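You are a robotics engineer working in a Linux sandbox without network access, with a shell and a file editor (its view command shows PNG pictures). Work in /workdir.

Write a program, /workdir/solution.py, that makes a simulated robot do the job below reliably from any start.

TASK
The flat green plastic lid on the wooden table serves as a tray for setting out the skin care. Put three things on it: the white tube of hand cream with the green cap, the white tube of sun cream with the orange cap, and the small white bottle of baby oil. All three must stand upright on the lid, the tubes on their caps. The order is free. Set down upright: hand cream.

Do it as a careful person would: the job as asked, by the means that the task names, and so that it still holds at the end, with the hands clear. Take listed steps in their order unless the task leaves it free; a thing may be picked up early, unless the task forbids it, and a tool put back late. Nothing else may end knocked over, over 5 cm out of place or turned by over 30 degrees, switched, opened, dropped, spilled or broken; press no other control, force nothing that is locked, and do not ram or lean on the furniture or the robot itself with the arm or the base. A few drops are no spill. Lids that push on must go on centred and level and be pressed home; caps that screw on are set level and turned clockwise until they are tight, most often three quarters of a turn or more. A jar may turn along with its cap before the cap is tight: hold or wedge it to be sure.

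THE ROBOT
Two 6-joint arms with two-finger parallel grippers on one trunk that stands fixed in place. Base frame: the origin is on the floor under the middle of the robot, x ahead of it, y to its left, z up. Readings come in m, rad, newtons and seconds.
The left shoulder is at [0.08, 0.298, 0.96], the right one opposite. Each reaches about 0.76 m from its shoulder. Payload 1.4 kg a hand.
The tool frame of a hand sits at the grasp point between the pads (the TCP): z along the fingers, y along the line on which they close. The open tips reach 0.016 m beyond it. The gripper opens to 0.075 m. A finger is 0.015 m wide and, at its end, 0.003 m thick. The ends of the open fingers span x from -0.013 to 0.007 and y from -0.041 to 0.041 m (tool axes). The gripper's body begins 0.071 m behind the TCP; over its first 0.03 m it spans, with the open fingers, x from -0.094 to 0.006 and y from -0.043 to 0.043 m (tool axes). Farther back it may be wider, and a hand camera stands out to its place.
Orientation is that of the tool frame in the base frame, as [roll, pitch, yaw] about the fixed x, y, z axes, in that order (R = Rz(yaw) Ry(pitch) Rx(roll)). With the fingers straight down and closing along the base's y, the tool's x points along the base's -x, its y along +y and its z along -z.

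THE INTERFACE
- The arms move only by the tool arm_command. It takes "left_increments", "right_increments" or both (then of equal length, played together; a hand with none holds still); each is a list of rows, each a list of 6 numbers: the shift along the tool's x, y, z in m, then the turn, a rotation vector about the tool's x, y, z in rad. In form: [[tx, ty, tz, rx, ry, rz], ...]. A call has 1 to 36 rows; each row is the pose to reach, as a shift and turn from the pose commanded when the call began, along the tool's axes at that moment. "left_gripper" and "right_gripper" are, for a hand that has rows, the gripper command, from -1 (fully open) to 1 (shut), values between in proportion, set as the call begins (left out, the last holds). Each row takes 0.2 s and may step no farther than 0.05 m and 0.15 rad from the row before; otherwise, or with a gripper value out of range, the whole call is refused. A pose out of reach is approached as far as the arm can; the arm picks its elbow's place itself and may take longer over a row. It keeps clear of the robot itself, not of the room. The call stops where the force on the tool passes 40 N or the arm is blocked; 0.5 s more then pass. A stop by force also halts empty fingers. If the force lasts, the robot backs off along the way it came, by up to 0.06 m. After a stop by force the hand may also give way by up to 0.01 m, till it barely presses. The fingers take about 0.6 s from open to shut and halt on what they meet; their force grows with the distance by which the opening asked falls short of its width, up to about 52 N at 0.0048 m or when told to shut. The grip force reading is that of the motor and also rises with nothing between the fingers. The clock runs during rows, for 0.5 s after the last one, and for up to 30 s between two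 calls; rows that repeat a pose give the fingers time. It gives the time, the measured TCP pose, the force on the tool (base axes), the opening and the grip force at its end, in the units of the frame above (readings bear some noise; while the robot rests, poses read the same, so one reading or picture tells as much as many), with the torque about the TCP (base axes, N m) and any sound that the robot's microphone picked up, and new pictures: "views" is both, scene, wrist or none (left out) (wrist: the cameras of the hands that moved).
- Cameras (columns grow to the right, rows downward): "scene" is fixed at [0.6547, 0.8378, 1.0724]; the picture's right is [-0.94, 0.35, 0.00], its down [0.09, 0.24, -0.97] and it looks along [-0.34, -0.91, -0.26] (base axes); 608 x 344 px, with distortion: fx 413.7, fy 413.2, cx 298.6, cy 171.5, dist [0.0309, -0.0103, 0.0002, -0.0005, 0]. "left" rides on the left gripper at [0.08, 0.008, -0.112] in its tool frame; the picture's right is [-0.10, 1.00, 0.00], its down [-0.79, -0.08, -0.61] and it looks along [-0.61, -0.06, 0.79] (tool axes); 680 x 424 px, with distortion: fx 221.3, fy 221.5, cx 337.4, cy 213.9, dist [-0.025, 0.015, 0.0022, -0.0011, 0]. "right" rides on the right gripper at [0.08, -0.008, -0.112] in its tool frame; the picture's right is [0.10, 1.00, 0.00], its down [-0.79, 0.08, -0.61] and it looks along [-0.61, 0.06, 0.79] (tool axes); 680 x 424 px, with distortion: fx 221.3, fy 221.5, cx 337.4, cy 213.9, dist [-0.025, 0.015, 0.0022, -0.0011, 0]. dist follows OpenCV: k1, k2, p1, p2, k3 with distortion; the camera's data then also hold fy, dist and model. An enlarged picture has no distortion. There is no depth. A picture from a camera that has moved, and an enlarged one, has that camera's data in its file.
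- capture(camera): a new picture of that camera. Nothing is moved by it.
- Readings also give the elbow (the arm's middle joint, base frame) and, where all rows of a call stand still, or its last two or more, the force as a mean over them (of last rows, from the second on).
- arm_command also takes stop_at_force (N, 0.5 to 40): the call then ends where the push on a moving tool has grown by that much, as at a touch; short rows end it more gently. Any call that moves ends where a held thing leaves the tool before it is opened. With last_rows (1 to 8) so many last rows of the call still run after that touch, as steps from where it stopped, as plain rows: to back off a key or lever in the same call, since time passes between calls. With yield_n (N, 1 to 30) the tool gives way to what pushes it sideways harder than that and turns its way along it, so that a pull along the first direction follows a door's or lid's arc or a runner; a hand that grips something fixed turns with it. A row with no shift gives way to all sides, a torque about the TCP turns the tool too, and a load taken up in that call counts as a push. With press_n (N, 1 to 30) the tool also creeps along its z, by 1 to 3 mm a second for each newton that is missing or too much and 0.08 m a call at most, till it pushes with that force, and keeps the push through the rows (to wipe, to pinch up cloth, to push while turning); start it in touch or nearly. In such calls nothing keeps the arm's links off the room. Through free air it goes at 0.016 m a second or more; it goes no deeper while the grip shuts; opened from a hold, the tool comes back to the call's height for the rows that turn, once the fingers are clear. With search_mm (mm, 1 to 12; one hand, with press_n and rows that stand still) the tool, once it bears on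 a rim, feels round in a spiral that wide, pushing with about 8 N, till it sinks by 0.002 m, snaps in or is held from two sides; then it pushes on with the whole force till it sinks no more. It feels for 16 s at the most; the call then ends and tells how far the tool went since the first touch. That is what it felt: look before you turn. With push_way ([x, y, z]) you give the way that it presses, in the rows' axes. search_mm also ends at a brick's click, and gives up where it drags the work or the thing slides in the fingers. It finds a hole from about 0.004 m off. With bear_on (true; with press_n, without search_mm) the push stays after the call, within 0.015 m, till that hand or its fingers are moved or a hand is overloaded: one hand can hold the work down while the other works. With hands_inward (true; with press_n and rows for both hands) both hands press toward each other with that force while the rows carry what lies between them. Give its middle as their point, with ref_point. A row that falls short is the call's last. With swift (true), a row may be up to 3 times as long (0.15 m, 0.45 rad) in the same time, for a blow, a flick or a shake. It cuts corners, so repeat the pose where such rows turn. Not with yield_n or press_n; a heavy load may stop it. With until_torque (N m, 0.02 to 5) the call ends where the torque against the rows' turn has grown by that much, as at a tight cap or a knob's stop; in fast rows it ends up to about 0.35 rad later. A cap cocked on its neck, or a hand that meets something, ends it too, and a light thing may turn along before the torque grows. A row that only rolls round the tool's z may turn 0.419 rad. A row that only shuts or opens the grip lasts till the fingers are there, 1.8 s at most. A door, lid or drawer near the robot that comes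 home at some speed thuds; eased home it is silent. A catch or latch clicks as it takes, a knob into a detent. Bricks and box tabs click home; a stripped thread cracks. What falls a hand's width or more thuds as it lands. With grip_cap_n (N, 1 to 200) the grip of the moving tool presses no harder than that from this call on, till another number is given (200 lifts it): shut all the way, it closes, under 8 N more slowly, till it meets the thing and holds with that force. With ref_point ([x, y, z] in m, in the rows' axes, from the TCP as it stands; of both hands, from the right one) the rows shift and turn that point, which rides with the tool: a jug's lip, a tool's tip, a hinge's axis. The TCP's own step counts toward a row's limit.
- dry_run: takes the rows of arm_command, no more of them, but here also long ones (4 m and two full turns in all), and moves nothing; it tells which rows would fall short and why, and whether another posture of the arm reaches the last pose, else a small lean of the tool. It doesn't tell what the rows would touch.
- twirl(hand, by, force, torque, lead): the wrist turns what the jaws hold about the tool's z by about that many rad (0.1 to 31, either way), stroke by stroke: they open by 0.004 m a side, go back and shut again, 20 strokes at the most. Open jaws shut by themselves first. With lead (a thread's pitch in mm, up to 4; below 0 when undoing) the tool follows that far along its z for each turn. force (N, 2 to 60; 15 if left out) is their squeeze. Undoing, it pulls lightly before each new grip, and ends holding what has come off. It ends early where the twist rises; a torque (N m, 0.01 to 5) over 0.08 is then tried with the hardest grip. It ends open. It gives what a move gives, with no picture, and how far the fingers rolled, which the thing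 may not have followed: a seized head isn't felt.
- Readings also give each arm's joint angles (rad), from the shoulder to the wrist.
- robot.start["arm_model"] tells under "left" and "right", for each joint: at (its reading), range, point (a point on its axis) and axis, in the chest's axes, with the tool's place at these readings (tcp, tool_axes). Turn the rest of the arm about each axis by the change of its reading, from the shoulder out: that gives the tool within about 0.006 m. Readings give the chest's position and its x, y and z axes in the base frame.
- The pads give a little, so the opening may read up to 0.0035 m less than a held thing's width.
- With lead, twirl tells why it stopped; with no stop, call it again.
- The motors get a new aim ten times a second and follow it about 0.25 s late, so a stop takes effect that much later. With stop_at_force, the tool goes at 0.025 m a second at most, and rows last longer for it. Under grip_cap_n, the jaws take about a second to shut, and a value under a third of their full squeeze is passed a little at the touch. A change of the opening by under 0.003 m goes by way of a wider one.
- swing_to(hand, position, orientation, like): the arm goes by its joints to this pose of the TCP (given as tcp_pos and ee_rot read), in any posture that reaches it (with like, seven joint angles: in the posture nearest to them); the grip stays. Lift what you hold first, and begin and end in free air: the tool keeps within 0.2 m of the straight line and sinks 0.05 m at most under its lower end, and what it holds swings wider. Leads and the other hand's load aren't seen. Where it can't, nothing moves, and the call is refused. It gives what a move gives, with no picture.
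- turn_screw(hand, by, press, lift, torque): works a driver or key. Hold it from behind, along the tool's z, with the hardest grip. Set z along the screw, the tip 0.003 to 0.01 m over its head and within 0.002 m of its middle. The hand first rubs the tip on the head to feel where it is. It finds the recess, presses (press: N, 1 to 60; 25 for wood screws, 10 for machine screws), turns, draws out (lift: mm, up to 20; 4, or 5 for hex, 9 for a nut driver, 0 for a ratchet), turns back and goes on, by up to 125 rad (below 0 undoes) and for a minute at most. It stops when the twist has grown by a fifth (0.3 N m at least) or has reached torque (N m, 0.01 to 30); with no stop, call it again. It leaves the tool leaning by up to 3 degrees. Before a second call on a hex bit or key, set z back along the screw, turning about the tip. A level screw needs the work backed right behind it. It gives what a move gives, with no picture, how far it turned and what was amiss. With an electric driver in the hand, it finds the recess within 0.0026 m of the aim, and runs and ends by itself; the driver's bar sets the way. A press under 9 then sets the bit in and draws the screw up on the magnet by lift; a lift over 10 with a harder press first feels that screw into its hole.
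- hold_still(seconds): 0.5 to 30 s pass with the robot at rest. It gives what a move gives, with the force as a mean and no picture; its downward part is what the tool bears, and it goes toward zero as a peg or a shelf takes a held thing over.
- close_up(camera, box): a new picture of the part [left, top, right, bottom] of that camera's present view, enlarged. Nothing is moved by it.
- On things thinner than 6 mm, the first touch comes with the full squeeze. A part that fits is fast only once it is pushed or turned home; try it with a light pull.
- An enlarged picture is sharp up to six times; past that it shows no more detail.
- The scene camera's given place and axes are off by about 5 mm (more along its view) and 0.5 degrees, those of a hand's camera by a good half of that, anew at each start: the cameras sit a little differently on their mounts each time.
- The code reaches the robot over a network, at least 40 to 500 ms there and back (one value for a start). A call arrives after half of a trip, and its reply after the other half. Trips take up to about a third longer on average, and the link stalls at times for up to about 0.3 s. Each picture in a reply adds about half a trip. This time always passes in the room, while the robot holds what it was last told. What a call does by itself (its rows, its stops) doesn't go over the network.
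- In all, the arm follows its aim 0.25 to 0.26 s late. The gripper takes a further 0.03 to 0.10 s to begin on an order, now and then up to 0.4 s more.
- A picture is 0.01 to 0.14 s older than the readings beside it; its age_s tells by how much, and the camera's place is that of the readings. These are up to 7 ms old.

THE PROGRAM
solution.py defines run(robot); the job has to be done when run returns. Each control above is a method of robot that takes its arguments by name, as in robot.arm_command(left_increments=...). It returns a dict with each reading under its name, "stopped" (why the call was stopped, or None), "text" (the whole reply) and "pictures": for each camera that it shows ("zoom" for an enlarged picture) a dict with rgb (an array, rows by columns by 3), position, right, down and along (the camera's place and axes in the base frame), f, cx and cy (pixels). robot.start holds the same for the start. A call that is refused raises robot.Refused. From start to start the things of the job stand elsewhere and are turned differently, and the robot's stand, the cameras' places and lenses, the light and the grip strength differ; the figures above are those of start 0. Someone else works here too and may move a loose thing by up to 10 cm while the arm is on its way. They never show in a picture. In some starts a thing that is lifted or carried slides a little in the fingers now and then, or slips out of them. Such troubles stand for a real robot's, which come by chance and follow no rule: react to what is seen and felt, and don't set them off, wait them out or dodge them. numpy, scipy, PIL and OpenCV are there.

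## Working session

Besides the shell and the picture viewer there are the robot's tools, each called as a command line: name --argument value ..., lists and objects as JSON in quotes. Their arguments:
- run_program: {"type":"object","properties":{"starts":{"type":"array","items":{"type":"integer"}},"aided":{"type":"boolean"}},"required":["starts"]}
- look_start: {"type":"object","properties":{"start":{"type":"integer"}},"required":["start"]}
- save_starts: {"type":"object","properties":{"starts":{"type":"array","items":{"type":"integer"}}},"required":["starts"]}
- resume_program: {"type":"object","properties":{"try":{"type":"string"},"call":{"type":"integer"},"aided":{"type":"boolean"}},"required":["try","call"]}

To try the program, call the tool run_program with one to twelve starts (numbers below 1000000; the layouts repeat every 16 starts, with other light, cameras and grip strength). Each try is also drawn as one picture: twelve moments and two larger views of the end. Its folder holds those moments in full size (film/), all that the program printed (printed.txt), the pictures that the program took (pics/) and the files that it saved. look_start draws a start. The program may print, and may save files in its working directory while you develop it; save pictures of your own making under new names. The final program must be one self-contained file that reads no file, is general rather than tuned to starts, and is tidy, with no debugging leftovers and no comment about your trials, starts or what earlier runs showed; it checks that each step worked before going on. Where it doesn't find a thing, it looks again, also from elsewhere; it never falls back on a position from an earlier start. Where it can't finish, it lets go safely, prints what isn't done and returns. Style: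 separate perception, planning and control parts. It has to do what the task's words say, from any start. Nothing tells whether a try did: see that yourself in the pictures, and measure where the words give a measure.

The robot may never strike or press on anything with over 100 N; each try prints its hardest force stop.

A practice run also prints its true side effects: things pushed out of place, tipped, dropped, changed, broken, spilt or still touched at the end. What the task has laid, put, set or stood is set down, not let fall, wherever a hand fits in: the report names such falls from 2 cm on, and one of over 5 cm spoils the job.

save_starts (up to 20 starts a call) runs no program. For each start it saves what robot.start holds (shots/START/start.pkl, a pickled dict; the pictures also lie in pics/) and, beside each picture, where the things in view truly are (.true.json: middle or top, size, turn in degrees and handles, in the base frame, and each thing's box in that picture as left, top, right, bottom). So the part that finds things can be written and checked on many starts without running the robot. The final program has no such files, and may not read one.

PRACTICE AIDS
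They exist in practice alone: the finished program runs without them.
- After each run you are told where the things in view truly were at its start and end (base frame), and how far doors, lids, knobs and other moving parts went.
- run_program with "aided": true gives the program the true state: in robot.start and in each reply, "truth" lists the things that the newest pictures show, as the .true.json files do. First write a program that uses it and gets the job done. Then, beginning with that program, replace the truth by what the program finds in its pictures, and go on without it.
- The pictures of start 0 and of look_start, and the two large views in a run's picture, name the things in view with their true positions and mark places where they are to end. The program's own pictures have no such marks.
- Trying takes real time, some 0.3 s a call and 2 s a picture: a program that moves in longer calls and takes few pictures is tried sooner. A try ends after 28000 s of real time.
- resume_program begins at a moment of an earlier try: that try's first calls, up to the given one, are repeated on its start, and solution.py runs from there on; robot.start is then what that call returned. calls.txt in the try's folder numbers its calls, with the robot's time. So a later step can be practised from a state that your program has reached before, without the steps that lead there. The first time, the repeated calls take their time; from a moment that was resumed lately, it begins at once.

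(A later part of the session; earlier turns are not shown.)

run_program --starts '[1008,1009,1010,1011,1012,1013,1014,1015,1016,1017,1018,1019]' --aided false

```text
start 1008: the program ran to its end; ended at 229 s after 148 calls; force stops 0; side effects: none; picture: runs/029_start1008/film.png
truly, at the start (base frame, m): hand cream tube middle [0.489, -0.029, 0.822], turned -13.0 degrees; green box lid middle [0.6, 0.228, 0.759], turned -90.0 degrees; sun cream tube middle [0.358, 0.105, 0.822], turned 57.0 degrees; baby oil bottle middle [0.346, 0.356, 0.818], turned -167.0 degrees; lid middle [0.346, 0.356, 0.879], turned -167.0 degrees; clamp light button middle [0.253, 0.573, 0.846], slid to -0.0 (shut 0.0, open 0.003)
truly, at the end (base frame, m): hand cream tube middle [0.608, 0.121, 0.835], turned -12.0 degrees; green box lid middle [0.6, 0.228, 0.759], turned -90.0 degrees; sun cream tube middle [0.613, 0.224, 0.835], turned -1.0 degrees; baby oil bottle middle [0.598, 0.332, 0.832], turned -155.0 degrees; clamp light button middle [0.253, 0.573, 0.846], slid to -0.0 (shut 0.0, open 0.003); lid middle [0.598, 0.332, 0.893], turned -155.0 degrees
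truly, parts that move: clamp light button slides from 0 (shut) to 3 (open) mm: -0 at the start, -0 to -0 on the way, -0 at the end
Trying again: what the left hand holds has slid in its fingers.

start 1009: the program ran to its end; ended at 184 s after 130 calls; force stops 0; side effects: none; picture: runs/029_start1009/film.png
truly, at the start (base frame, m): hand cream tube middle [0.539, -0.168, 0.822], turned 155.0 degrees; green box lid middle [0.65, 0.133, 0.759], turned -90.0 degrees; sun cream tube middle [0.459, 0.127, 0.822], turned 167.0 degrees; baby oil bottle middle [0.388, 0.264, 0.818], turned -134.0 degrees; lid middle [0.388, 0.264, 0.879], turned -134.0 degrees
truly, at the end (base frame, m): hand cream tube middle [0.604, 0.032, 0.835], turned -152.0 degrees; green box lid middle [0.65, 0.133, 0.759], turned -90.0 degrees; sun cream tube middle [0.636, 0.13, 0.835], turned 166.0 degrees; baby oil bottle middle [0.652, 0.237, 0.832], turned -115.0 degrees; lid middle [0.652, 0.237, 0.893], turned -115.0 degrees

start 1010: the program ran to its end; ended at 177 s after 124 calls; force stops 0; side effects: none; picture: runs/029_start1010/film.png
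truly, at the start (base frame, m): hand cream tube middle [0.639, -0.046, 0.822], turned 99.0 degrees; green box lid middle [0.7, 0.205, 0.759], turned -90.0 degrees; sun cream tube middle [0.459, 0.159, 0.822], turned -69.0 degrees; baby oil bottle middle [0.472, 0.291, 0.818], turned 129.0 degrees; lid middle [0.472, 0.291, 0.879], turned 129.0 degrees; clamp light button middle [0.353, 0.523, 0.846], slid to -0.0 (shut 0.0, open 0.003)
truly, at the end (base frame, m): hand cream tube middle [0.653, 0.098, 0.835], turned 158.0 degrees; green box lid middle [0.7, 0.205, 0.759], turned -90.0 degrees; sun cream tube middle [0.665, 0.202, 0.835], turned -14.0 degrees; baby oil bottle middle [0.676, 0.312, 0.832], turned 132.0 degrees; clamp light button middle [0.353, 0.523, 0.846], slid to -0.0 (shut 0.0, open 0.003); lid middle [0.676, 0.312, 0.893], turned 132.0 degrees
truly, parts that move: clamp light button slides from 0 (shut) to 3 (open) mm: -0 at the start, -0 to -0 on the way, -0 at the end

start 1011: the program ran to its end; ended at 167 s after 123 calls; force stops 0; side effects: none; picture: runs/029_start1011/film.png
truly, at the start (base frame, m): hand cream tube middle [0.424, -0.137, 0.822], turned -15.0 degrees; green box lid middle [0.65, 0.113, 0.759], turned -90.0 degrees; sun cream tube middle [0.427, 0.083, 0.822], turned 50.0 degrees; baby oil bottle middle [0.454, 0.3, 0.818], turned 116.0 degrees; lid middle [0.454, 0.3, 0.879], turned 116.0 degrees
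truly, at the end (base frame, m): hand cream tube middle [0.609, 0.01, 0.835], turned -21.0 degrees; green box lid middle [0.65, 0.113, 0.759], turned -90.0 degrees; sun cream tube middle [0.64, 0.114, 0.835], turned -12.0 degrees; baby oil bottle middle [0.65, 0.217, 0.832], turned 107.0 degrees; lid middle [0.65, 0.217, 0.893], turned 107.0 degrees
truly, parts that move: clamp light button slides from 0 (shut) to 3 (open) mm: -0 at the start, -0 to -0 on the way, -0 at the end

start 1012: the program ran to its end; ended at 187 s after 130 calls; force stops 0; side effects: none; picture: runs/029_start1012/film.png
truly, at the start (base frame, m): hand cream tube middle [0.455, -0.144, 0.822], turned -153.0 degrees; green box lid middle [0.604, 0.07, 0.759], turned -90.0 degrees; sun cream tube middle [0.393, -0.046, 0.822], turned 75.0 degrees; baby oil bottle middle [0.392, 0.04, 0.818], turned -130.0 degrees; lid middle [0.392, 0.04, 0.879], turned -130.0 degrees
truly, at the end (base frame, m): hand cream tube middle [0.606, -0.034, 0.835], turned -152.0 degrees; green box lid middle [0.604, 0.07, 0.759], turned -90.0 degrees; sun cream tube middle [0.594, 0.068, 0.835], turned 173.0 degrees; baby oil bottle middle [0.609, 0.176, 0.832], turned -80.0 degrees; clamp light button middle [0.303, 0.573, 0.846], slid to -0.0 (shut 0.0, open 0.003); lid middle [0.609, 0.176, 0.893], turned -80.0 degrees
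truly, parts that move: clamp light button slides from 0 (shut) to 3 (open) mm: -0 at the start, -0 to -0 on the way, -0 at the end

start 1013: the program ran to its end; ended at 176 s after 123 calls; force stops 0; side effects: none; picture: runs/029_start1013/film.png
truly, at the start (base frame, m): hand cream tube middle [0.39, -0.255, 0.822], turned -24.0 degrees; green box lid middle [0.65, -0.071, 0.759], turned -90.0 degrees; sun cream tube middle [0.432, -0.164, 0.822], turned 15.0 degrees; baby oil bottle middle [0.414, 0.021, 0.818], turned -71.0 degrees; lid middle [0.414, 0.021, 0.879], turned -71.0 degrees
truly, at the end (base frame, m): hand cream tube middle [0.655, -0.179, 0.835], turned 4.0 degrees; green box lid middle [0.65, -0.071, 0.759], turned -90.0 degrees; sun cream tube middle [0.642, -0.063, 0.835], turned 21.0 degrees; baby oil bottle middle [0.606, 0.034, 0.832], turned -59.0 degrees
truly, parts that move: clamp light button slides from 0 (shut) to 3 (open) mm: -0 at the start, -0 to -0 on the way, -0 at the end

start 1014: the program ran to its end; ended at 165 s after 120 calls; force stops 0; side effects: none; picture: runs/029_start1014/film.png
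truly, at the start (base frame, m): hand cream tube middle [0.386, -0.015, 0.822], turned 66.0 degrees; green box lid middle [0.6, 0.232, 0.759], turned -90.0 degrees; sun cream tube middle [0.422, 0.136, 0.822], turned 76.0 degrees; baby oil bottle middle [0.406, 0.411, 0.818], turned -108.0 degrees; lid middle [0.406, 0.411, 0.879], turned -108.0 degrees; clamp light button middle [0.253, 0.623, 0.846], slid to -0.0 (shut 0.0, open 0.003)
truly, at the end (base frame, m): hand cream tube middle [0.578, 0.127, 0.835], turned 171.0 degrees; green box lid middle [0.6, 0.232, 0.759], turned -90.0 degrees; sun cream tube middle [0.586, 0.23, 0.835], turned 167.0 degrees; baby oil bottle middle [0.603, 0.337, 0.832], turned -122.0 degrees; lid middle [0.603, 0.337, 0.893], turned -122.0 degrees
truly, parts that move: clamp light button slides from 0 (shut) to 3 (open) mm: -0 at the start, -0 to -0 on the way, -0 at the end

start 1015: the program ran to its end; ended at 200 s after 120 calls; force stops 0; side effects: none; picture: runs/029_start1015/film.png
truly, at the start (base frame, m): hand cream tube middle [0.476, -0.141, 0.822], turned 150.0 degrees; green box lid middle [0.65, 0.027, 0.759], turned -90.0 degrees; sun cream tube middle [0.43, 0.017, 0.822], turned -147.0 degrees; baby oil bottle middle [0.473, 0.105, 0.818], turned 14.0 degrees; lid middle [0.473, 0.105, 0.879], turned 14.0 degrees; clamp light button middle [0.303, 0.573, 0.846], slid to -0.0 (shut 0.0, open 0.003)
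truly, at the end (base frame, m): hand cream tube middle [0.629, -0.077, 0.835], turned -164.0 degrees; green box lid middle [0.65, 0.027, 0.759], turned -90.0 degrees; sun cream tube middle [0.585, 0.027, 0.835], turned -144.0 degrees; baby oil bottle middle [0.657, 0.133, 0.832], turned 60.0 degrees; clamp light button middle [0.303, 0.573, 0.846], slid to -0.0 (shut 0.0, open 0.003)
truly, parts that move: clamp light button slides from 0 (shut) to 3 (open) mm: -0 at the start, -0 to -0 on the way, -0 at the end

start 1016: the program ran to its end; ended at 188 s after 132 calls; force stops 0; side effects: none; picture: runs/029_start1016/film.png
truly, at the start (base frame, m): hand cream tube middle [0.504, -0.143, 0.822], turned 2.0 degrees; green box lid middle [0.712, 0.12, 0.759], turned -90.0 degrees; sun cream tube middle [0.436, 0.134, 0.822], turned 90.0 degrees; baby oil bottle middle [0.405, 0.215, 0.818], turned -178.0 degrees; lid middle [0.405, 0.215, 0.879], turned -178.0 degrees
truly, at the end (base frame, m): hand cream tube middle [0.667, 0.018, 0.835], turned 28.0 degrees; green box lid middle [0.712, 0.12, 0.759], turned -90.0 degrees; sun cream tube middle [0.675, 0.117, 0.835], turned 161.0 degrees; baby oil bottle middle [0.667, 0.225, 0.832], turned -159.0 degrees; lid middle [0.667, 0.225, 0.893], turned -159.0 degrees

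start 1017: the program ran to its end; ended at 229 s after 148 calls; force stops 0; side effects: none; picture: runs/029_start1017/film.png
truly, at the start (base frame, m): hand cream tube middle [0.413, -0.227, 0.822], turned 27.0 degrees; green box lid middle [0.65, -0.023, 0.759], turned -90.0 degrees; sun cream tube middle [0.394, -0.064, 0.822], turned -116.0 degrees; baby oil bottle middle [0.406, 0.051, 0.818], turned -3.0 degrees; lid middle [0.406, 0.051, 0.879], turned -3.0 degrees
truly, at the end (base frame, m): hand cream tube middle [0.637, -0.125, 0.835], turned 23.0 degrees; green box lid middle [0.65, -0.023, 0.759], turned -90.0 degrees; sun cream tube middle [0.607, -0.023, 0.835], turned -153.0 degrees; baby oil bottle middle [0.63, 0.082, 0.832], turned 13.0 degrees
truly, parts that move: clamp light button slides from 0 (shut) to 3 (open) mm: -0 at the start, -0 to -0 on the way, -0 at the end
Trying again: what the right hand holds has slid in its fingers.

start 1018: the program ran to its end; ended at 182 s after 122 calls; force stops 0; side effects: none; picture: runs/029_start1018/film.png
truly, at the start (base frame, m): hand cream tube middle [0.456, -0.26, 0.822], turned -60.0 degrees; green box lid middle [0.6, 0.02, 0.759], turned -90.0 degrees; sun cream tube middle [0.413, 0.003, 0.822], turned -178.0 degrees; baby oil bottle middle [0.393, 0.104, 0.818], turned -17.0 degrees; lid middle [0.393, 0.104, 0.879], turned -17.0 degrees
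truly, at the end (base frame, m): hand cream tube middle [0.601, -0.083, 0.835], turned 17.0 degrees; green box lid middle [0.6, 0.02, 0.759], turned -90.0 degrees; sun cream tube middle [0.558, 0.016, 0.835], turned 156.0 degrees; baby oil bottle middle [0.601, 0.127, 0.832], turned -4.0 degrees; lid middle [0.601, 0.127, 0.893], turned -4.0 degrees
truly, parts that move: clamp light button slides from 0 (shut) to 3 (open) mm: -0 at the start, -0 to -0 on the way, -0 at the end

start 1019: the program ran to its end; ended at 181 s after 126 calls; force stops 0; side effects: none; picture: runs/029_start1019/film.png
truly, at the start (base frame, m): hand cream tube middle [0.549, -0.281, 0.822], turned -66.0 degrees; green box lid middle [0.7, 0.051, 0.759], turned -90.0 degrees; sun cream tube middle [0.478, -0.026, 0.822], turned 179.0 degrees; baby oil bottle middle [0.462, 0.056, 0.818], turned 79.0 degrees; lid middle [0.462, 0.056, 0.879], turned 79.0 degrees; clamp light button middle [0.353, 0.523, 0.846], slid to -0.0 (shut 0.0, open 0.003)
truly, at the end (base frame, m): hand cream tube middle [0.638, -0.052, 0.835], turned 17.0 degrees; green box lid middle [0.7, 0.051, 0.759], turned -90.0 degrees; sun cream tube middle [0.646, 0.041, 0.835], turned 163.0 degrees; baby oil bottle middle [0.662, 0.156, 0.832], turned 109.0 degrees; lid middle [0.662, 0.156, 0.893], turned 109.0 degrees
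truly, parts that move: clamp light button slides from 0 (shut) to 3 (open) mm: -0 at the start, -0 to -0 on the way, -0 at the end
Trying again: the left hand fell short: out of reach.
```

```bash
cd /workdir; ls; ls runs | tail -15; wc -l solution.py; cat runs/029_start1019/printed.txt; echo ----; cat runs/029_start1008/printed.txt
```

```text
dev
pics
runs
shots
solution.py
src
start0
028_start89
028_start90
028_start91
029_start1008
029_start1009
029_start1010
029_start1011
029_start1012
029_start1013
029_start1014
029_start1015
029_start1016
029_start1017
029_start1018
029_start1019
1572 solution.py
Trying again: the left hand fell short: out of reach.
----
Trying again: what the left hand holds has slid in its fingers.
```

View /workdir/runs/029_start1019/film.png

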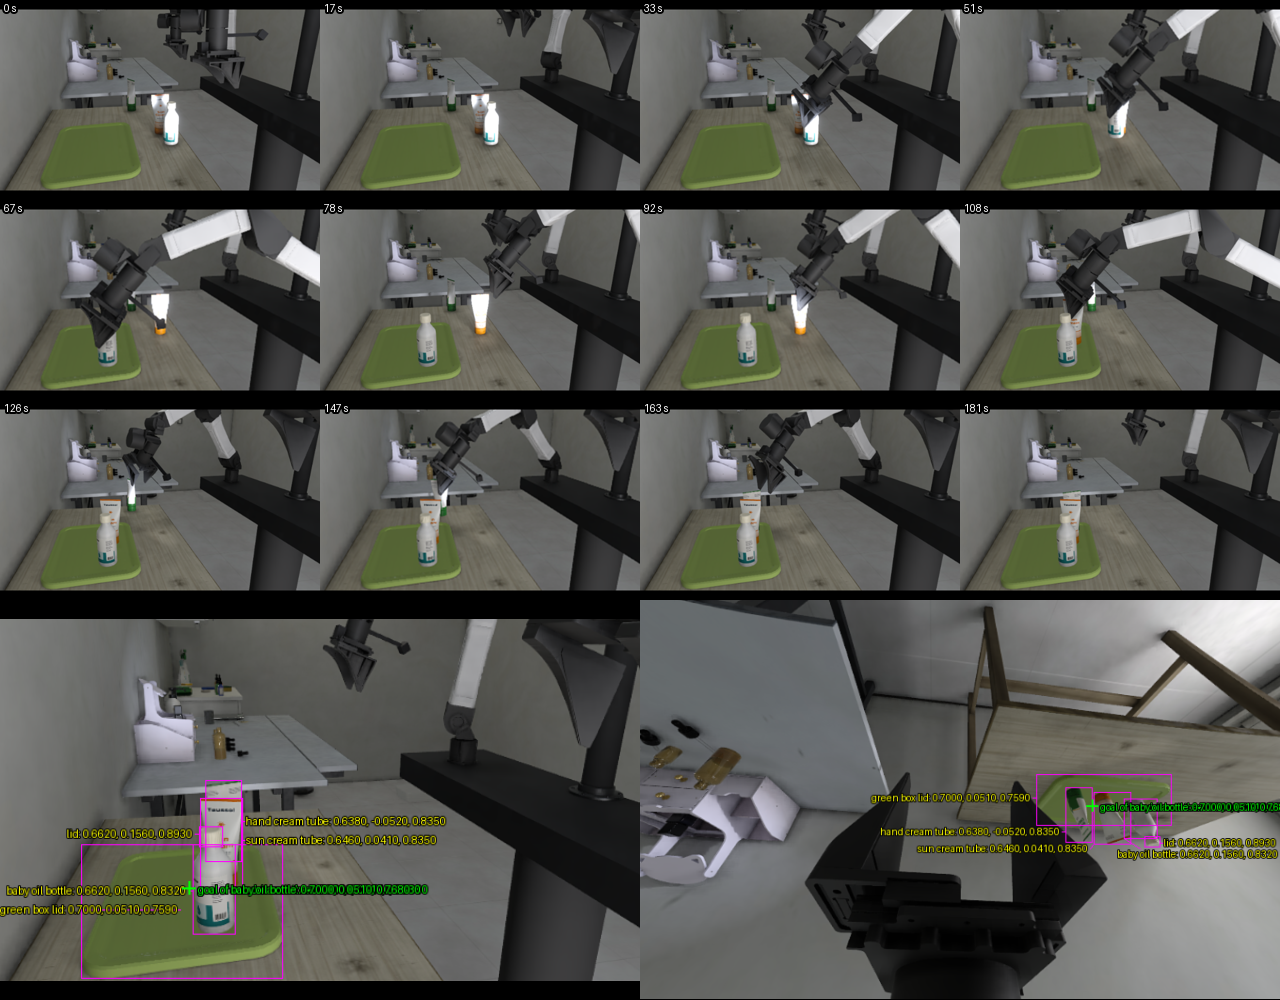

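```bash
cd /workdir; cut -c1-260 runs/029_start1019/calls.txt | head -80; ls runs/029_start1019
```

```text
1 8.8 s arm_command
2 10.8 s arm_command
3 10.9 s capture
4 11.3 s capture
5 14.8 s arm_command
6 16.8 s arm_command
7 16.9 s capture
8 17.3 s capture
9 21.8 s arm_command
10 24.7 s arm_command
11 24.8 s capture
12 25.2 s capture
13 26.6 s dry_run
14 28.2 s arm_command
15 28.3 s capture
16 28.7 s capture
17 32.5 s arm_command
18 32.6 s capture
19 33.0 s capture
20 35.8 s arm_command
21 35.9 s capture
22 36.4 s capture
23 41.2 s arm_command
24 42.4 s arm_command
25 43.9 s arm_command
26 45.1 s arm_command
27 45.2 s capture
28 45.7 s capture
29 49.2 s arm_command
30 50.5 s arm_command
31 51.5 s arm_command
32 52.7 s arm_command
33 53.7 s arm_command
34 55.0 s arm_command
35 57.0 s arm_command
36 57.1 s capture
37 57.5 s capture
38 59.5 s arm_command
39 60.5 s arm_command
40 60.6 s capture
41 61.0 s capture
42 63.6 s arm_command
43 64.9 s arm_command
44 66.5 s arm_command
45 69.3 s arm_command
46 69.4 s capture
47 69.8 s capture
48 72.0 s arm_command
49 74.7 s arm_command
50 74.8 s capture
51 75.2 s capture
52 76.7 s dry_run
53 78.3 s arm_command
54 78.4 s capture
55 78.8 s capture
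56 82.4 s arm_command
57 83.7 s arm_command
58 83.8 s capture
59 84.2 s capture
60 86.3 s arm_command
61 86.4 s capture
62 86.8 s capture
63 92.3 s arm_command
64 93.5 s arm_command
65 95.0 s arm_command
66 96.0 s arm_command
67 96.1 s capture
68 96.5 s capture
69 98.7 s arm_command
70 100.0 s arm_command
71 101.0 s arm_command
72 102.0 s arm_command
73 103.2 s arm_command
74 105.1 s arm_command
75 105.2 s capture
76 105.6 s capture
77 108.0 s arm_command
78 108.2 s capture
79 108.6 s capture
80 112.2 s arm_command
calls.txt
film
film.png
pics
printed.txt
solution.py
```

run_program --starts '[1020,1021,1022,1023]'

```text
start 1020: the program ran to its end; ended at 154 s after 124 calls; force stops 0; side effects: none; picture: runs/030_start1020/film.png
truly, at the start (base frame, m): hand cream tube middle [0.507, -0.125, 0.822], turned 118.0 degrees; green box lid middle [0.691, 0.12, 0.759], turned -90.0 degrees; sun cream tube middle [0.504, 0.052, 0.822], turned 7.0 degrees; baby oil bottle middle [0.489, 0.3, 0.818], turned 76.0 degrees; lid middle [0.489, 0.3, 0.879], turned 76.0 degrees
truly, at the end (base frame, m): hand cream tube middle [0.625, 0.014, 0.835], turned 152.0 degrees; green box lid middle [0.691, 0.12, 0.759], turned -90.0 degrees; sun cream tube middle [0.66, 0.115, 0.835], turned -12.0 degrees; baby oil bottle middle [0.671, 0.224, 0.832], turned 68.0 degrees; lid middle [0.671, 0.224, 0.893], turned 68.0 degrees
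Trying again: the left hand fell short: out of reach.

start 1021: the program ran to its end; ended at 238 s after 129 calls; force stops 0; side effects: none; picture: runs/030_start1021/film.png
truly, at the start (base frame, m): hand cream tube middle [0.461, -0.151, 0.822], turned -38.0 degrees; green box lid middle [0.65, 0.098, 0.759], turned -90.0 degrees; sun cream tube middle [0.477, -0.014, 0.822], turned 116.0 degrees; baby oil bottle middle [0.458, 0.098, 0.818], turned -6.0 degrees; lid middle [0.458, 0.098, 0.879], turned -6.0 degrees; clamp light button middle [0.303, 0.523, 0.846], slid to -0.0 (shut 0.0, open 0.003)
truly, at the end (base frame, m): hand cream tube middle [0.608, -0.006, 0.835], turned -27.0 degrees; green box lid middle [0.65, 0.098, 0.759], turned -90.0 degrees; sun cream tube middle [0.634, 0.094, 0.835], turned 158.0 degrees; baby oil bottle middle [0.656, 0.205, 0.832], turned 24.0 degrees; lid middle [0.656, 0.205, 0.893], turned 24.0 degrees
truly, parts that move: clamp light button slides from 0 (shut) to 3 (open) mm: -0 at the start, -0 to -0 on the way, -0 at the end

start 1022: the program ran to its end; ended at 174 s after 131 calls; force stops 0; side effects: none; picture: runs/030_start1022/film.png
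truly, at the start (base frame, m): hand cream tube middle [0.46, -0.147, 0.822], turned -5.0 degrees; green box lid middle [0.65, 0.02, 0.759], turned -90.0 degrees; sun cream tube middle [0.443, 0.036, 0.822], turned 49.0 degrees; baby oil bottle middle [0.448, 0.163, 0.818], turned 154.0 degrees; lid middle [0.448, 0.163, 0.879], turned 154.0 degrees
truly, at the end (base frame, m): hand cream tube middle [0.63, -0.085, 0.835], turned 21.0 degrees; green box lid middle [0.65, 0.02, 0.759], turned -90.0 degrees; sun cream tube middle [0.611, 0.021, 0.835], turned 30.0 degrees; baby oil bottle middle [0.652, 0.125, 0.832], turned 156.0 degrees
truly, parts that move: clamp light button slides from 0 (shut) to 3 (open) mm: -0 at the start, -0 to -0 on the way, -0 at the end

start 1023: the program ran to its end; ended at 174 s after 126 calls; force stops 0; side effects: none; picture: runs/030_start1023/film.png
truly, at the start (base frame, m): hand cream tube middle [0.46, -0.052, 0.822], turned 82.0 degrees; green box lid middle [0.65, 0.108, 0.759], turned -90.0 degrees; sun cream tube middle [0.425, 0.032, 0.822], turned -143.0 degrees; baby oil bottle middle [0.435, 0.205, 0.818], turned 69.0 degrees; lid middle [0.435, 0.205, 0.879], turned 69.0 degrees; clamp light button middle [0.303, 0.573, 0.846], slid to -0.0 (shut 0.0, open 0.003)
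truly, at the end (base frame, m): hand cream tube middle [0.605, 0.005, 0.835], turned 35.0 degrees; green box lid middle [0.65, 0.108, 0.759], turned -90.0 degrees; sun cream tube middle [0.641, 0.106, 0.835], turned 167.0 degrees; baby oil bottle middle [0.653, 0.215, 0.832], turned 74.0 degrees; lid middle [0.653, 0.215, 0.893], turned 74.0 degrees
truly, parts that move: clamp light button slides from 0 (shut) to 3 (open) mm: -0 at the start, -0 to -0 on the way, -0 at the end
```

View /workdir/runs/030_start1020/film.png

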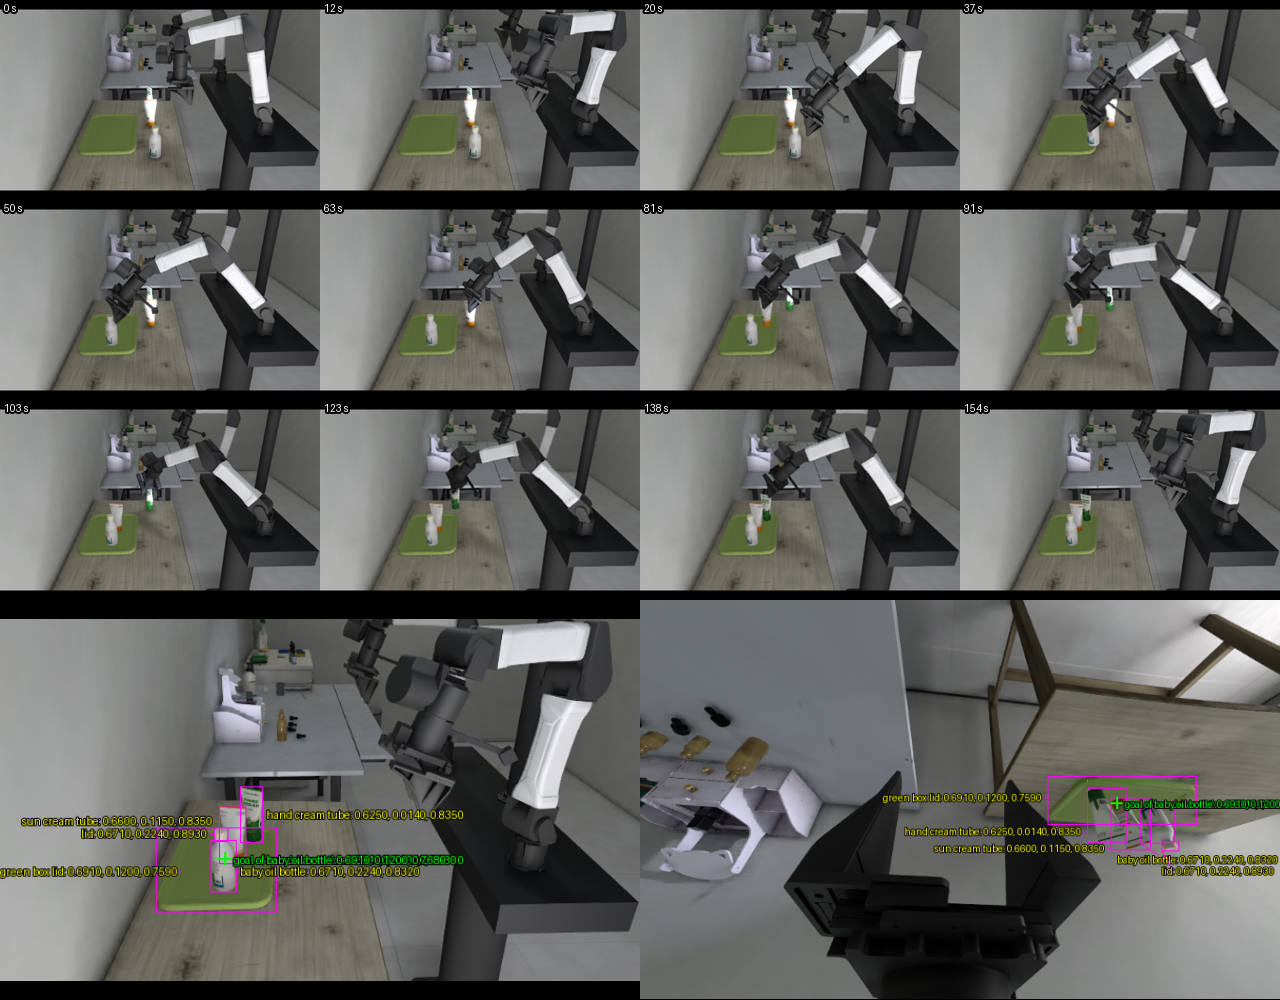

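```bash
cd /workdir; cat src/4_control.py
```

```text
# ======================================================================================
# Control
# ======================================================================================

JOINT_LAG = np.array([3, 11, 10, 7, 6, 5]) / 1000   # by which friction holds each joint short of its aim
GRIP_N = 25
BRISK, STEADY, GENTLE = 0.18, 0.1, 0.045            # speeds of the hand
HOP = 0.035                                         # a held thing is carried so far between checks of the grip
MOST_TRIES = 10                                     # for each thing
LOOKOUT_SHIFTS = ([0, 0, 0], [0.08, 0, -0.04], [-0.02, 0.14, -0.02], [0.04, -0.14, -0.02])


class Setback(Exception):
    """A step hasn't worked out. The job goes on from a fresh look."""


class Hand:
    """Moves one hand to true poses, making up for soft joints, and keeps track of where it is."""

    def __init__(self, robot, side):
        self.robot, self.side, self.arm = robot, side, Arm(robot.start, side)
        self.note(robot.start)
        self.aim = self.reading                             # as last commanded
        self.bias, self.ways = np.zeros(6), np.zeros(6)     # of the aim from the reading; last ways of the joints
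        self.was_stopped = False                            # and the aim is no longer known for sure
        self.doubt = 1.0                                    # about the arm's error, from 0 to 1
        self.grip = None                                    # the opening in which a thing is held
        self.has_slipped = False                            # whether that has changed since the fingers shut
        view = View(robot.start["pictures"][side])
        self.given_mount = self.reading.inv() @ view.pose
        self.finger_offsets = [finger_offset(view, self.reading, self.gap)]

    def note(self, reply):
        axes = Rotation.from_euler("xyz", reply[f"{self.side}_ee_rot"]).as_matrix()
        self.reading, self.gap = Pose(reply[f"{self.side}_tcp_pos"], axes), reply[f"{self.side}_finger_gap"]

    @property
    def pose(self):
        return self.arm.as_true(self.reading)

    @property
    def is_empty(self):
        return self.gap < 0.003

    @property
    def mount(self):
        return Pose([0, -np.median(self.finger_offsets), 0]) @ self.given_mount

    def view(self):
        """A new picture from the hand's camera, placed where that is believed to be."""
        view = View(self.robot.capture(camera=self.side)["pictures"][self.side])
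        self.reading = view.pose @ self.given_mount.inv()
        if self.gap > 0.058 and self.pose.p[2] > FREE_Z:
            self.finger_offsets.append(finger_offset(view, self.reading, self.gap))
        view.pose = self.pose @ self.mount
        return view

    def correct(self, view, anchored):
        """Takes over the camera's fitted pose."""
        self.arm.learn_error(self.reading, view.pose @ self.mount.inv())
        self.doubt = 0.25 if anchored else max(0.25, 0.7 * self.doubt)

    def rows_to(self, aims):
        steps = (self.aim.inv() @ aim for aim in aims)
        return [step.p.tolist() + turn_of(step.R).tolist() for step in steps]

    def can_follow(self, path):
        rows = self.rows_to(map(self.arm.as_read, path))
        return "fall short" not in self.robot.dry_run(**{f"{self.side}_increments": rows})["text"]

    def send(self, aims, gap=None, **options):
        if gap is not None:
            options[f"{self.side}_gripper"] = float(1 - 2 * gap / FULL_GAP)
        try:
            reply = self.robot.arm_command(**{f"{self.side}_increments": self.rows_to(aims)}, **options)
        except self.robot.Refused as refusal:
            raise Setback(f"the {self.side} hand's move was refused: {refusal}") from refusal
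        before = self.reading
        self.note(reply)
        step = self.reading.minus(before)
        self.doubt = min(max(self.doubt, 0.75), self.doubt + 1.5 * np.linalg.norm(step * [1, 1, 1, 0.2, 0.2, 0.2]))
        self.aim = aims[-1]
        slid = self.grip is not None and abs(self.gap - self.grip) > 0.004
        if slid:
            self.grip, self.has_slipped = self.gap, True
        if reply["stopped"] or "out of reach" in reply["text"]:
            self.aim, self.bias, self.ways, self.was_stopped = self.reading, np.zeros(6), np.zeros(6), True
            raise Setback(f"the {self.side} hand fell short: {reply['stopped'] or 'out of reach'}")
        if slid:
            raise Setback(f"what the {self.side} hand holds has slid in its fingers")

    def go(self, target, speed, gap=None, free=True):
        """Moves straight to a true pose, starting and ending softly. A free move teaches the bias."""
        wanted = self.arm.as_read(target)
        joints, earlier = self.arm.solve(stacked([wanted, wanted.nudged(0.3 * self.reading.minus(wanted))]))[0]
        self.ways = np.where(np.abs(joints - earlier) > 0.001, np.sign(joints - earlier), self.ways)
        lead = self.arm.tool_at(joints + JOINT_LAG * self.ways).minus(self.arm.tool_at(joints))
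        step = wanted.nudged(lead + self.bias).minus(self.aim)
        length = max(np.linalg.norm(step[:3]), np.linalg.norm(step[3:]) * max(0.15, speed / 0.48))
        shares = np.linspace(0, 1, int(length / speed / 0.2) + 3)[1:]
        shares = shares * shares * (3 - 2 * shares)
        calls = np.arange(len(shares)) // 36 if self.grip is None else np.ceil(shares * np.ceil(length / HOP))
        origin = self.aim
        for call in np.unique(calls):
            self.send([origin.nudged(step * share) for share in shares[calls == call]], gap)
        if free and self.was_stopped:
            self.aim, self.was_stopped = self.aim.nudged(self.reading.minus(wanted)), False
        elif free:
            limit = spread(0.015, 0.02, 3 * DEG, 3 * DEG)
            self.bias = np.clip(self.bias + 0.5 * wanted.minus(self.reading), -limit, limit)

    def settle(self, target, speed, tolerance=0.003):
        """The same, and then again till the readings agree."""
        for _ in range(3):
            self.go(target, speed)
            if np.linalg.norm(self.pose.minus(target) * [1, 1, 1, 0.1, 0.1, 0.1]) < tolerance:
                break

    def travel(self, target, gap=None):
        """Goes up clear of the things, if it isn't yet, and on to a pose up there."""
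        if raised(self.pose).p[2] > self.pose.p[2] + 0.012:
            self.go(raised(self.pose), STEADY)
        for corner in plan_travel(self.arm, self.pose, target):
            self.go(corner, BRISK, gap)

    def shut(self):
        self.send([self.aim] * 6, 0.0, grip_cap_n=GRIP_N)
        self.grip, self.has_slipped = self.gap, False

    def open(self, gap):
        self.grip = None
        self.send([self.aim] * 4, gap)


class Job:
    def __init__(self, robot):
        self.robot, self.scene = robot, Scene()
        self.hands = [Hand(robot, side) for side in ("left", "right")]
        self.scene_camera = None
        self.tries = dict.fromkeys(THINGS, 0)
        self.failures = []      # arms with the poses in which a grasp has failed

    # ---- looking

    def look(self, hand, grasp=None):
        """Updates the scene and the hand's pose from its camera, and the grasp of a held thing. Gives what is seen."""
        tray_is_sure = TRAY in self.look_from_side(things=[])
        view = hand.view()
        view.add_hand(hand.pose, hand.gap)
        if grasp:
            held = find_held(view, grasp.thing, hand.pose, grasp.hold)
            if hand.has_slipped:
                held = best_of([held, find_landed(view, self.scene, grasp.thing, hand.pose, grasp.hold)])
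            if held.quality < STILL_THERE or hand.is_empty:
                raise Setback(f"the {grasp.thing.name} isn't seen in the hand")
            grasp.hold = held.pose.inv() @ hand.pose
            view.cover = view.with_body(view.cover, held.pose @ grasp.thing.coarse_rings, 0.0)
        at_rest = [thing for thing in THINGS if not (grasp and thing is grasp.thing)]
        seen = observe(view, self.scene, hand.doubt * spread(0.012, 0.012, 2.7 * DEG, 2.7 * DEG), at_rest, tray_is_sure)
        hand.correct(view, TRAY in seen)
        return seen

    def look_at(self, hand, thing):
        """The same for a thing right before the hand, which has to show."""
        if thing not in self.look(hand):
            self.scene.miss(thing)
            raise Setback(f"the {thing.name} isn't seen where it should be")

    def look_from_side(self, things, picture=None):
        """The same by the fixed camera, for the tray and the given things."""
        view = View(picture or self.robot.capture(camera="scene")["pictures"]["scene"])
        doubt = 1.0 if self.scene_camera is None else 0.25
        view.pose = self.scene_camera or view.pose
        for hand in self.hands:
            view.add_hand(hand.pose, hand.gap)
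        seen = observe(view, self.scene, doubt * spread(0.006, 0.005, 0.5 * DEG, 0.5 * DEG), things)
        if TRAY in seen:
            self.scene_camera = self.scene_camera or view.pose
        return seen

    def survey(self):
        """Looks over the table with both hands, and from further places till all three things have been seen."""
        missing = set(THINGS)
        for shift in LOOKOUT_SHIFTS:
            for hand in self.hands:
                self.make_way_for(hand)
                middle = np.array([0.55, 0.05, TABLE_Z]) if self.scene.tray is None else self.scene.tray.p - [0.1, 0, 0]
                hand.travel(lookout(hand.arm, middle + [0, 2 * shift[1], 0], shift), FULL_GAP)
                missing -= set(self.look(hand))
            if missing:
                missing -= set(self.look_from_side(THINGS))
            for thing in missing:
                self.scene.miss(thing)
            missing = set(THINGS) - set(self.scene.poses)
            if not missing:
                break

    def check_in_place(self, grasp, planned, tolerance):
        """The thing's pose, if it is still about as planned and the way to it is free."""
        pose = self.scene.poses.get(grasp.thing)
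        if pose is not None and pose.posture == planned.posture:
            twist = wrap(pose.yaw - planned.yaw) if pose.lies else wrap(pose.yaw - planned.yaw, np.pi) * grasp.thing.is_tube
            pose = self.scene.resting(grasp.thing, pose.place, planned.yaw + twist, pose.posture)
            if np.linalg.norm(pose.place - planned.place) < tolerance and abs(twist) < 15 * DEG:
                poses = swept(grasp.path(pose))
                if room(self.scene.others(grasp.thing), poses, hand_balls(grasp.gap)) > LEAST_ROOM / 2:
                    return pose
        raise Setback(f"the {grasp.thing.name} or its neighbours aren't as they were")

    # ---- steps

    def hand_of(self, arm):
        return next(hand for hand in self.hands if hand.arm is arm)

    def park(self, hand):
        if np.linalg.norm(hand.pose.p - parking(hand.arm).p) > 0.04:
            hand.travel(parking(hand.arm))

    def make_way_for(self, hand):
        self.park(next(other for other in self.hands if other is not hand))

    def reach_for(self, hand, grasp):
        """Brings the open fingers round the thing, looking again at every stage. Gives the thing's pose."""
        pose = self.scene.poses[grasp.thing]
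        self.make_way_for(hand)
        hand.travel(grasp.path(pose)[2], grasp.gap)
        self.look_at(hand, grasp.thing)
        pose = self.check_in_place(grasp, pose, 0.025)
        if not hand.can_follow(grasp.path(pose)[1::-1]):
            raise Setback(f"the {hand.side} hand can't reach the {grasp.thing.name} this way")
        try:
            hand.go(grasp.path(pose)[1], STEADY)
            self.look_at(hand, grasp.thing)
            for _ in range(3):
                pose = self.check_in_place(grasp, pose, 0.015)
                hand.settle(grasp.path(pose)[0], GENTLE)
                self.look_at(hand, grasp.thing)
                pose = self.check_in_place(grasp, pose, 0.015)
                if (np.abs((pose @ grasp.hold).inv() @ hand.pose.p) < [0.005, 0.0025, 0.005]).all():
                    break
        except Setback:
            self.withdraw(hand, grasp.path(pose))
            raise
        return pose

    def withdraw(self, hand, path):
        for pose in path[1:]:
            if pose.p[2] > hand.pose.p[2] + 0.005:
                hand.go(pose, STEADY)

    def take(self, hand, grasp, pose):
        grasp.hold = gripped(pose, hand.pose, grasp.thing)
        self.scene.forget(grasp.thing)
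        hand.shut()
        if hand.gap < 0.008:
            raise Setback(f"the fingers missed the {grasp.thing.name}")
        self.lift(hand, grasp)

    def lift(self, hand, grasp):
        pose = hand.pose @ grasp.hold.inv()
        target = aloft(grasp.thing, pose)
        if pose.place[2] < target.place[2] - 0.008:
            hand.settle(target @ grasp.hold, GENTLE, 0.006)

    def carry(self, hand, grasp, goal=None):
        """Takes the held thing to above the best free spot of the goal, or else to the nearest firm one. Gives that."""
        for _ in range(4):
            self.look(hand, grasp)
            pose = hand.pose @ grasp.hold.inv()
            costs, spots = (goal or footing_goal(self.scene, pose))(grasp)
            costs = np.where(spots.lies > pose.lies, np.inf, costs + 0.5 * ramp(way_to(spots, pose), 0.01, 0.04))
            _, spot = plan_spot(self.scene, grasp, (costs, spots))
            if spot is None:
                break
            if way_to(spot, pose) < 0.025:
                return spot
            _, path = plan_carry(self.scene, grasp, pose, spot, margin=0.2)
            if path is None:
                break
            self.lift(hand, grasp)
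            for corner in path[1:]:
                hand.go(corner, GENTLE)
        raise Setback(f"no way to a free spot for the {grasp.thing.name}")

    def set_down(self, hand, grasp, spot):
        """Lowers the held thing, squarely, until the spot bears it."""
        for _ in range(3):
            hand.settle(spot.shifted(0.008 * UP) @ grasp.hold, GENTLE)
            self.look(hand, grasp)
            pose = hand.pose @ grasp.hold.inv()
            spot = self.scene.resting(grasp.thing, spot.place, pose.yaw, spot.posture)
            if (spot.inv() @ pose).lean < 3 * DEG and pose.place[2] < spot.place[2] + 0.014:
                break
        self.touch_down(hand, grasp)

    def put_aside(self, hand, grasp):
        """Stands close by what is still in the fingers after a setback, or at the worst lowers it right where it is."""
        for _ in range(3):
            if not hand.is_empty and not (hand.pose @ grasp.hold.inv()).lies:
                with suppress(Setback):
                    spot = self.carry(hand, grasp)
                    pose = hand.pose @ grasp.hold.inv()
                    if pose.p[2] > spot.p[2] + 0.008 or pose.lean > 11 * DEG:
                        self.set_down(hand, grasp, spot)
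                    return
        if not hand.is_empty:
            self.touch_down(hand, grasp)

    def touch_down(self, hand, grasp):
        """Goes down in short steps till the hand stays behind, as it does once the thing is borne."""
        pose = hand.pose @ grasp.hold.inv()
        rest = self.scene.at_rest(grasp.thing, pose)
        for height in np.r_[np.arange(pose.place[2] - rest.place[2] - 0.008, 0.008, -0.008), -np.arange(0.006, 0.03, 0.005)]:
            target = rest.shifted(height * UP) @ grasp.hold
            hand.go(target, GENTLE / 2, free=False)
            if hand.pose.p[2] > target.p[2] + (0.009 if height > 0 else 0.004):
                break

    def let_go(self, hand, grasp):
        """Opens the fingers (empty ones but little), backs away, and looks whether the thing has stayed."""
        grasp.gap = 0.015 if hand.is_empty else grasp.gap
        pose = self.scene.at_rest(grasp.thing, hand.pose @ grasp.hold.inv())
        grasp.hold = pose.inv() @ hand.pose
        grasp.way_out = plan_exit(self.scene, grasp, pose)[1] or grasp.way_out
        self.scene.poses[grasp.thing] = pose
        hand.open(grasp.gap)
        path = grasp.path(pose)
        hand.go(path[1], GENTLE)
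        try:
            self.look_at(hand, grasp.thing)
        finally:
            self.withdraw(hand, path)

    def move(self, grasp):
        hand = self.hand_of(grasp.arm)
        self.tries[grasp.thing] += 1
        self.failures.append((grasp.arm, self.scene.poses[grasp.thing] @ grasp.hold))
        pose = self.reach_for(hand, grasp)
        try:
            self.take(hand, grasp, pose)
            self.set_down(hand, grasp, self.carry(hand, grasp, grasp.goal))
        except Setback:
            self.put_aside(hand, grasp)
            raise
        finally:
            self.let_go(hand, grasp)
        self.failures.pop()
        if self.scene.stands_on_tray(grasp.thing):
            self.scene.upset.discard(grasp.thing)

    # ---- the whole

    def left_to_do(self):
        return [thing for thing in THINGS if not self.scene.stands_on_tray(thing)]

    def next_grasp(self):
        things = [thing for thing in self.left_to_do() if thing in self.scene.poses and self.tries[thing] < MOST_TRIES]
        return plan_move(self.scene, things, {hand.arm: hand.pose for hand in self.hands}, self.failures)

    def run(self):
        """Moves one thing after another. It ends when a survey shows nothing more that can be done."""
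        self.look_from_side(THINGS, self.robot.start["pictures"]["scene"])
        surveyed = False
        for attempt in range(2 * MOST_TRIES * len(THINGS) + 4):
            try:
                all_known = attempt > 0 and len(self.scene.poses) == len(THINGS)
                grasp = self.next_grasp() if surveyed or all_known else None
                if grasp:
                    surveyed = False
                    self.move(grasp)
                elif surveyed:
                    break
                else:
                    self.survey()
                    surveyed = True
            except Setback as setback:
                print(f"Trying again: {setback}.")
        for hand in self.hands:
            with suppress(Setback):
                self.park(hand)


def run(robot):
    job = Job(robot)
    job.run()
    for thing in job.left_to_do():
        print(f"Not done: the {thing.name} doesn't stand on the tray.")
```

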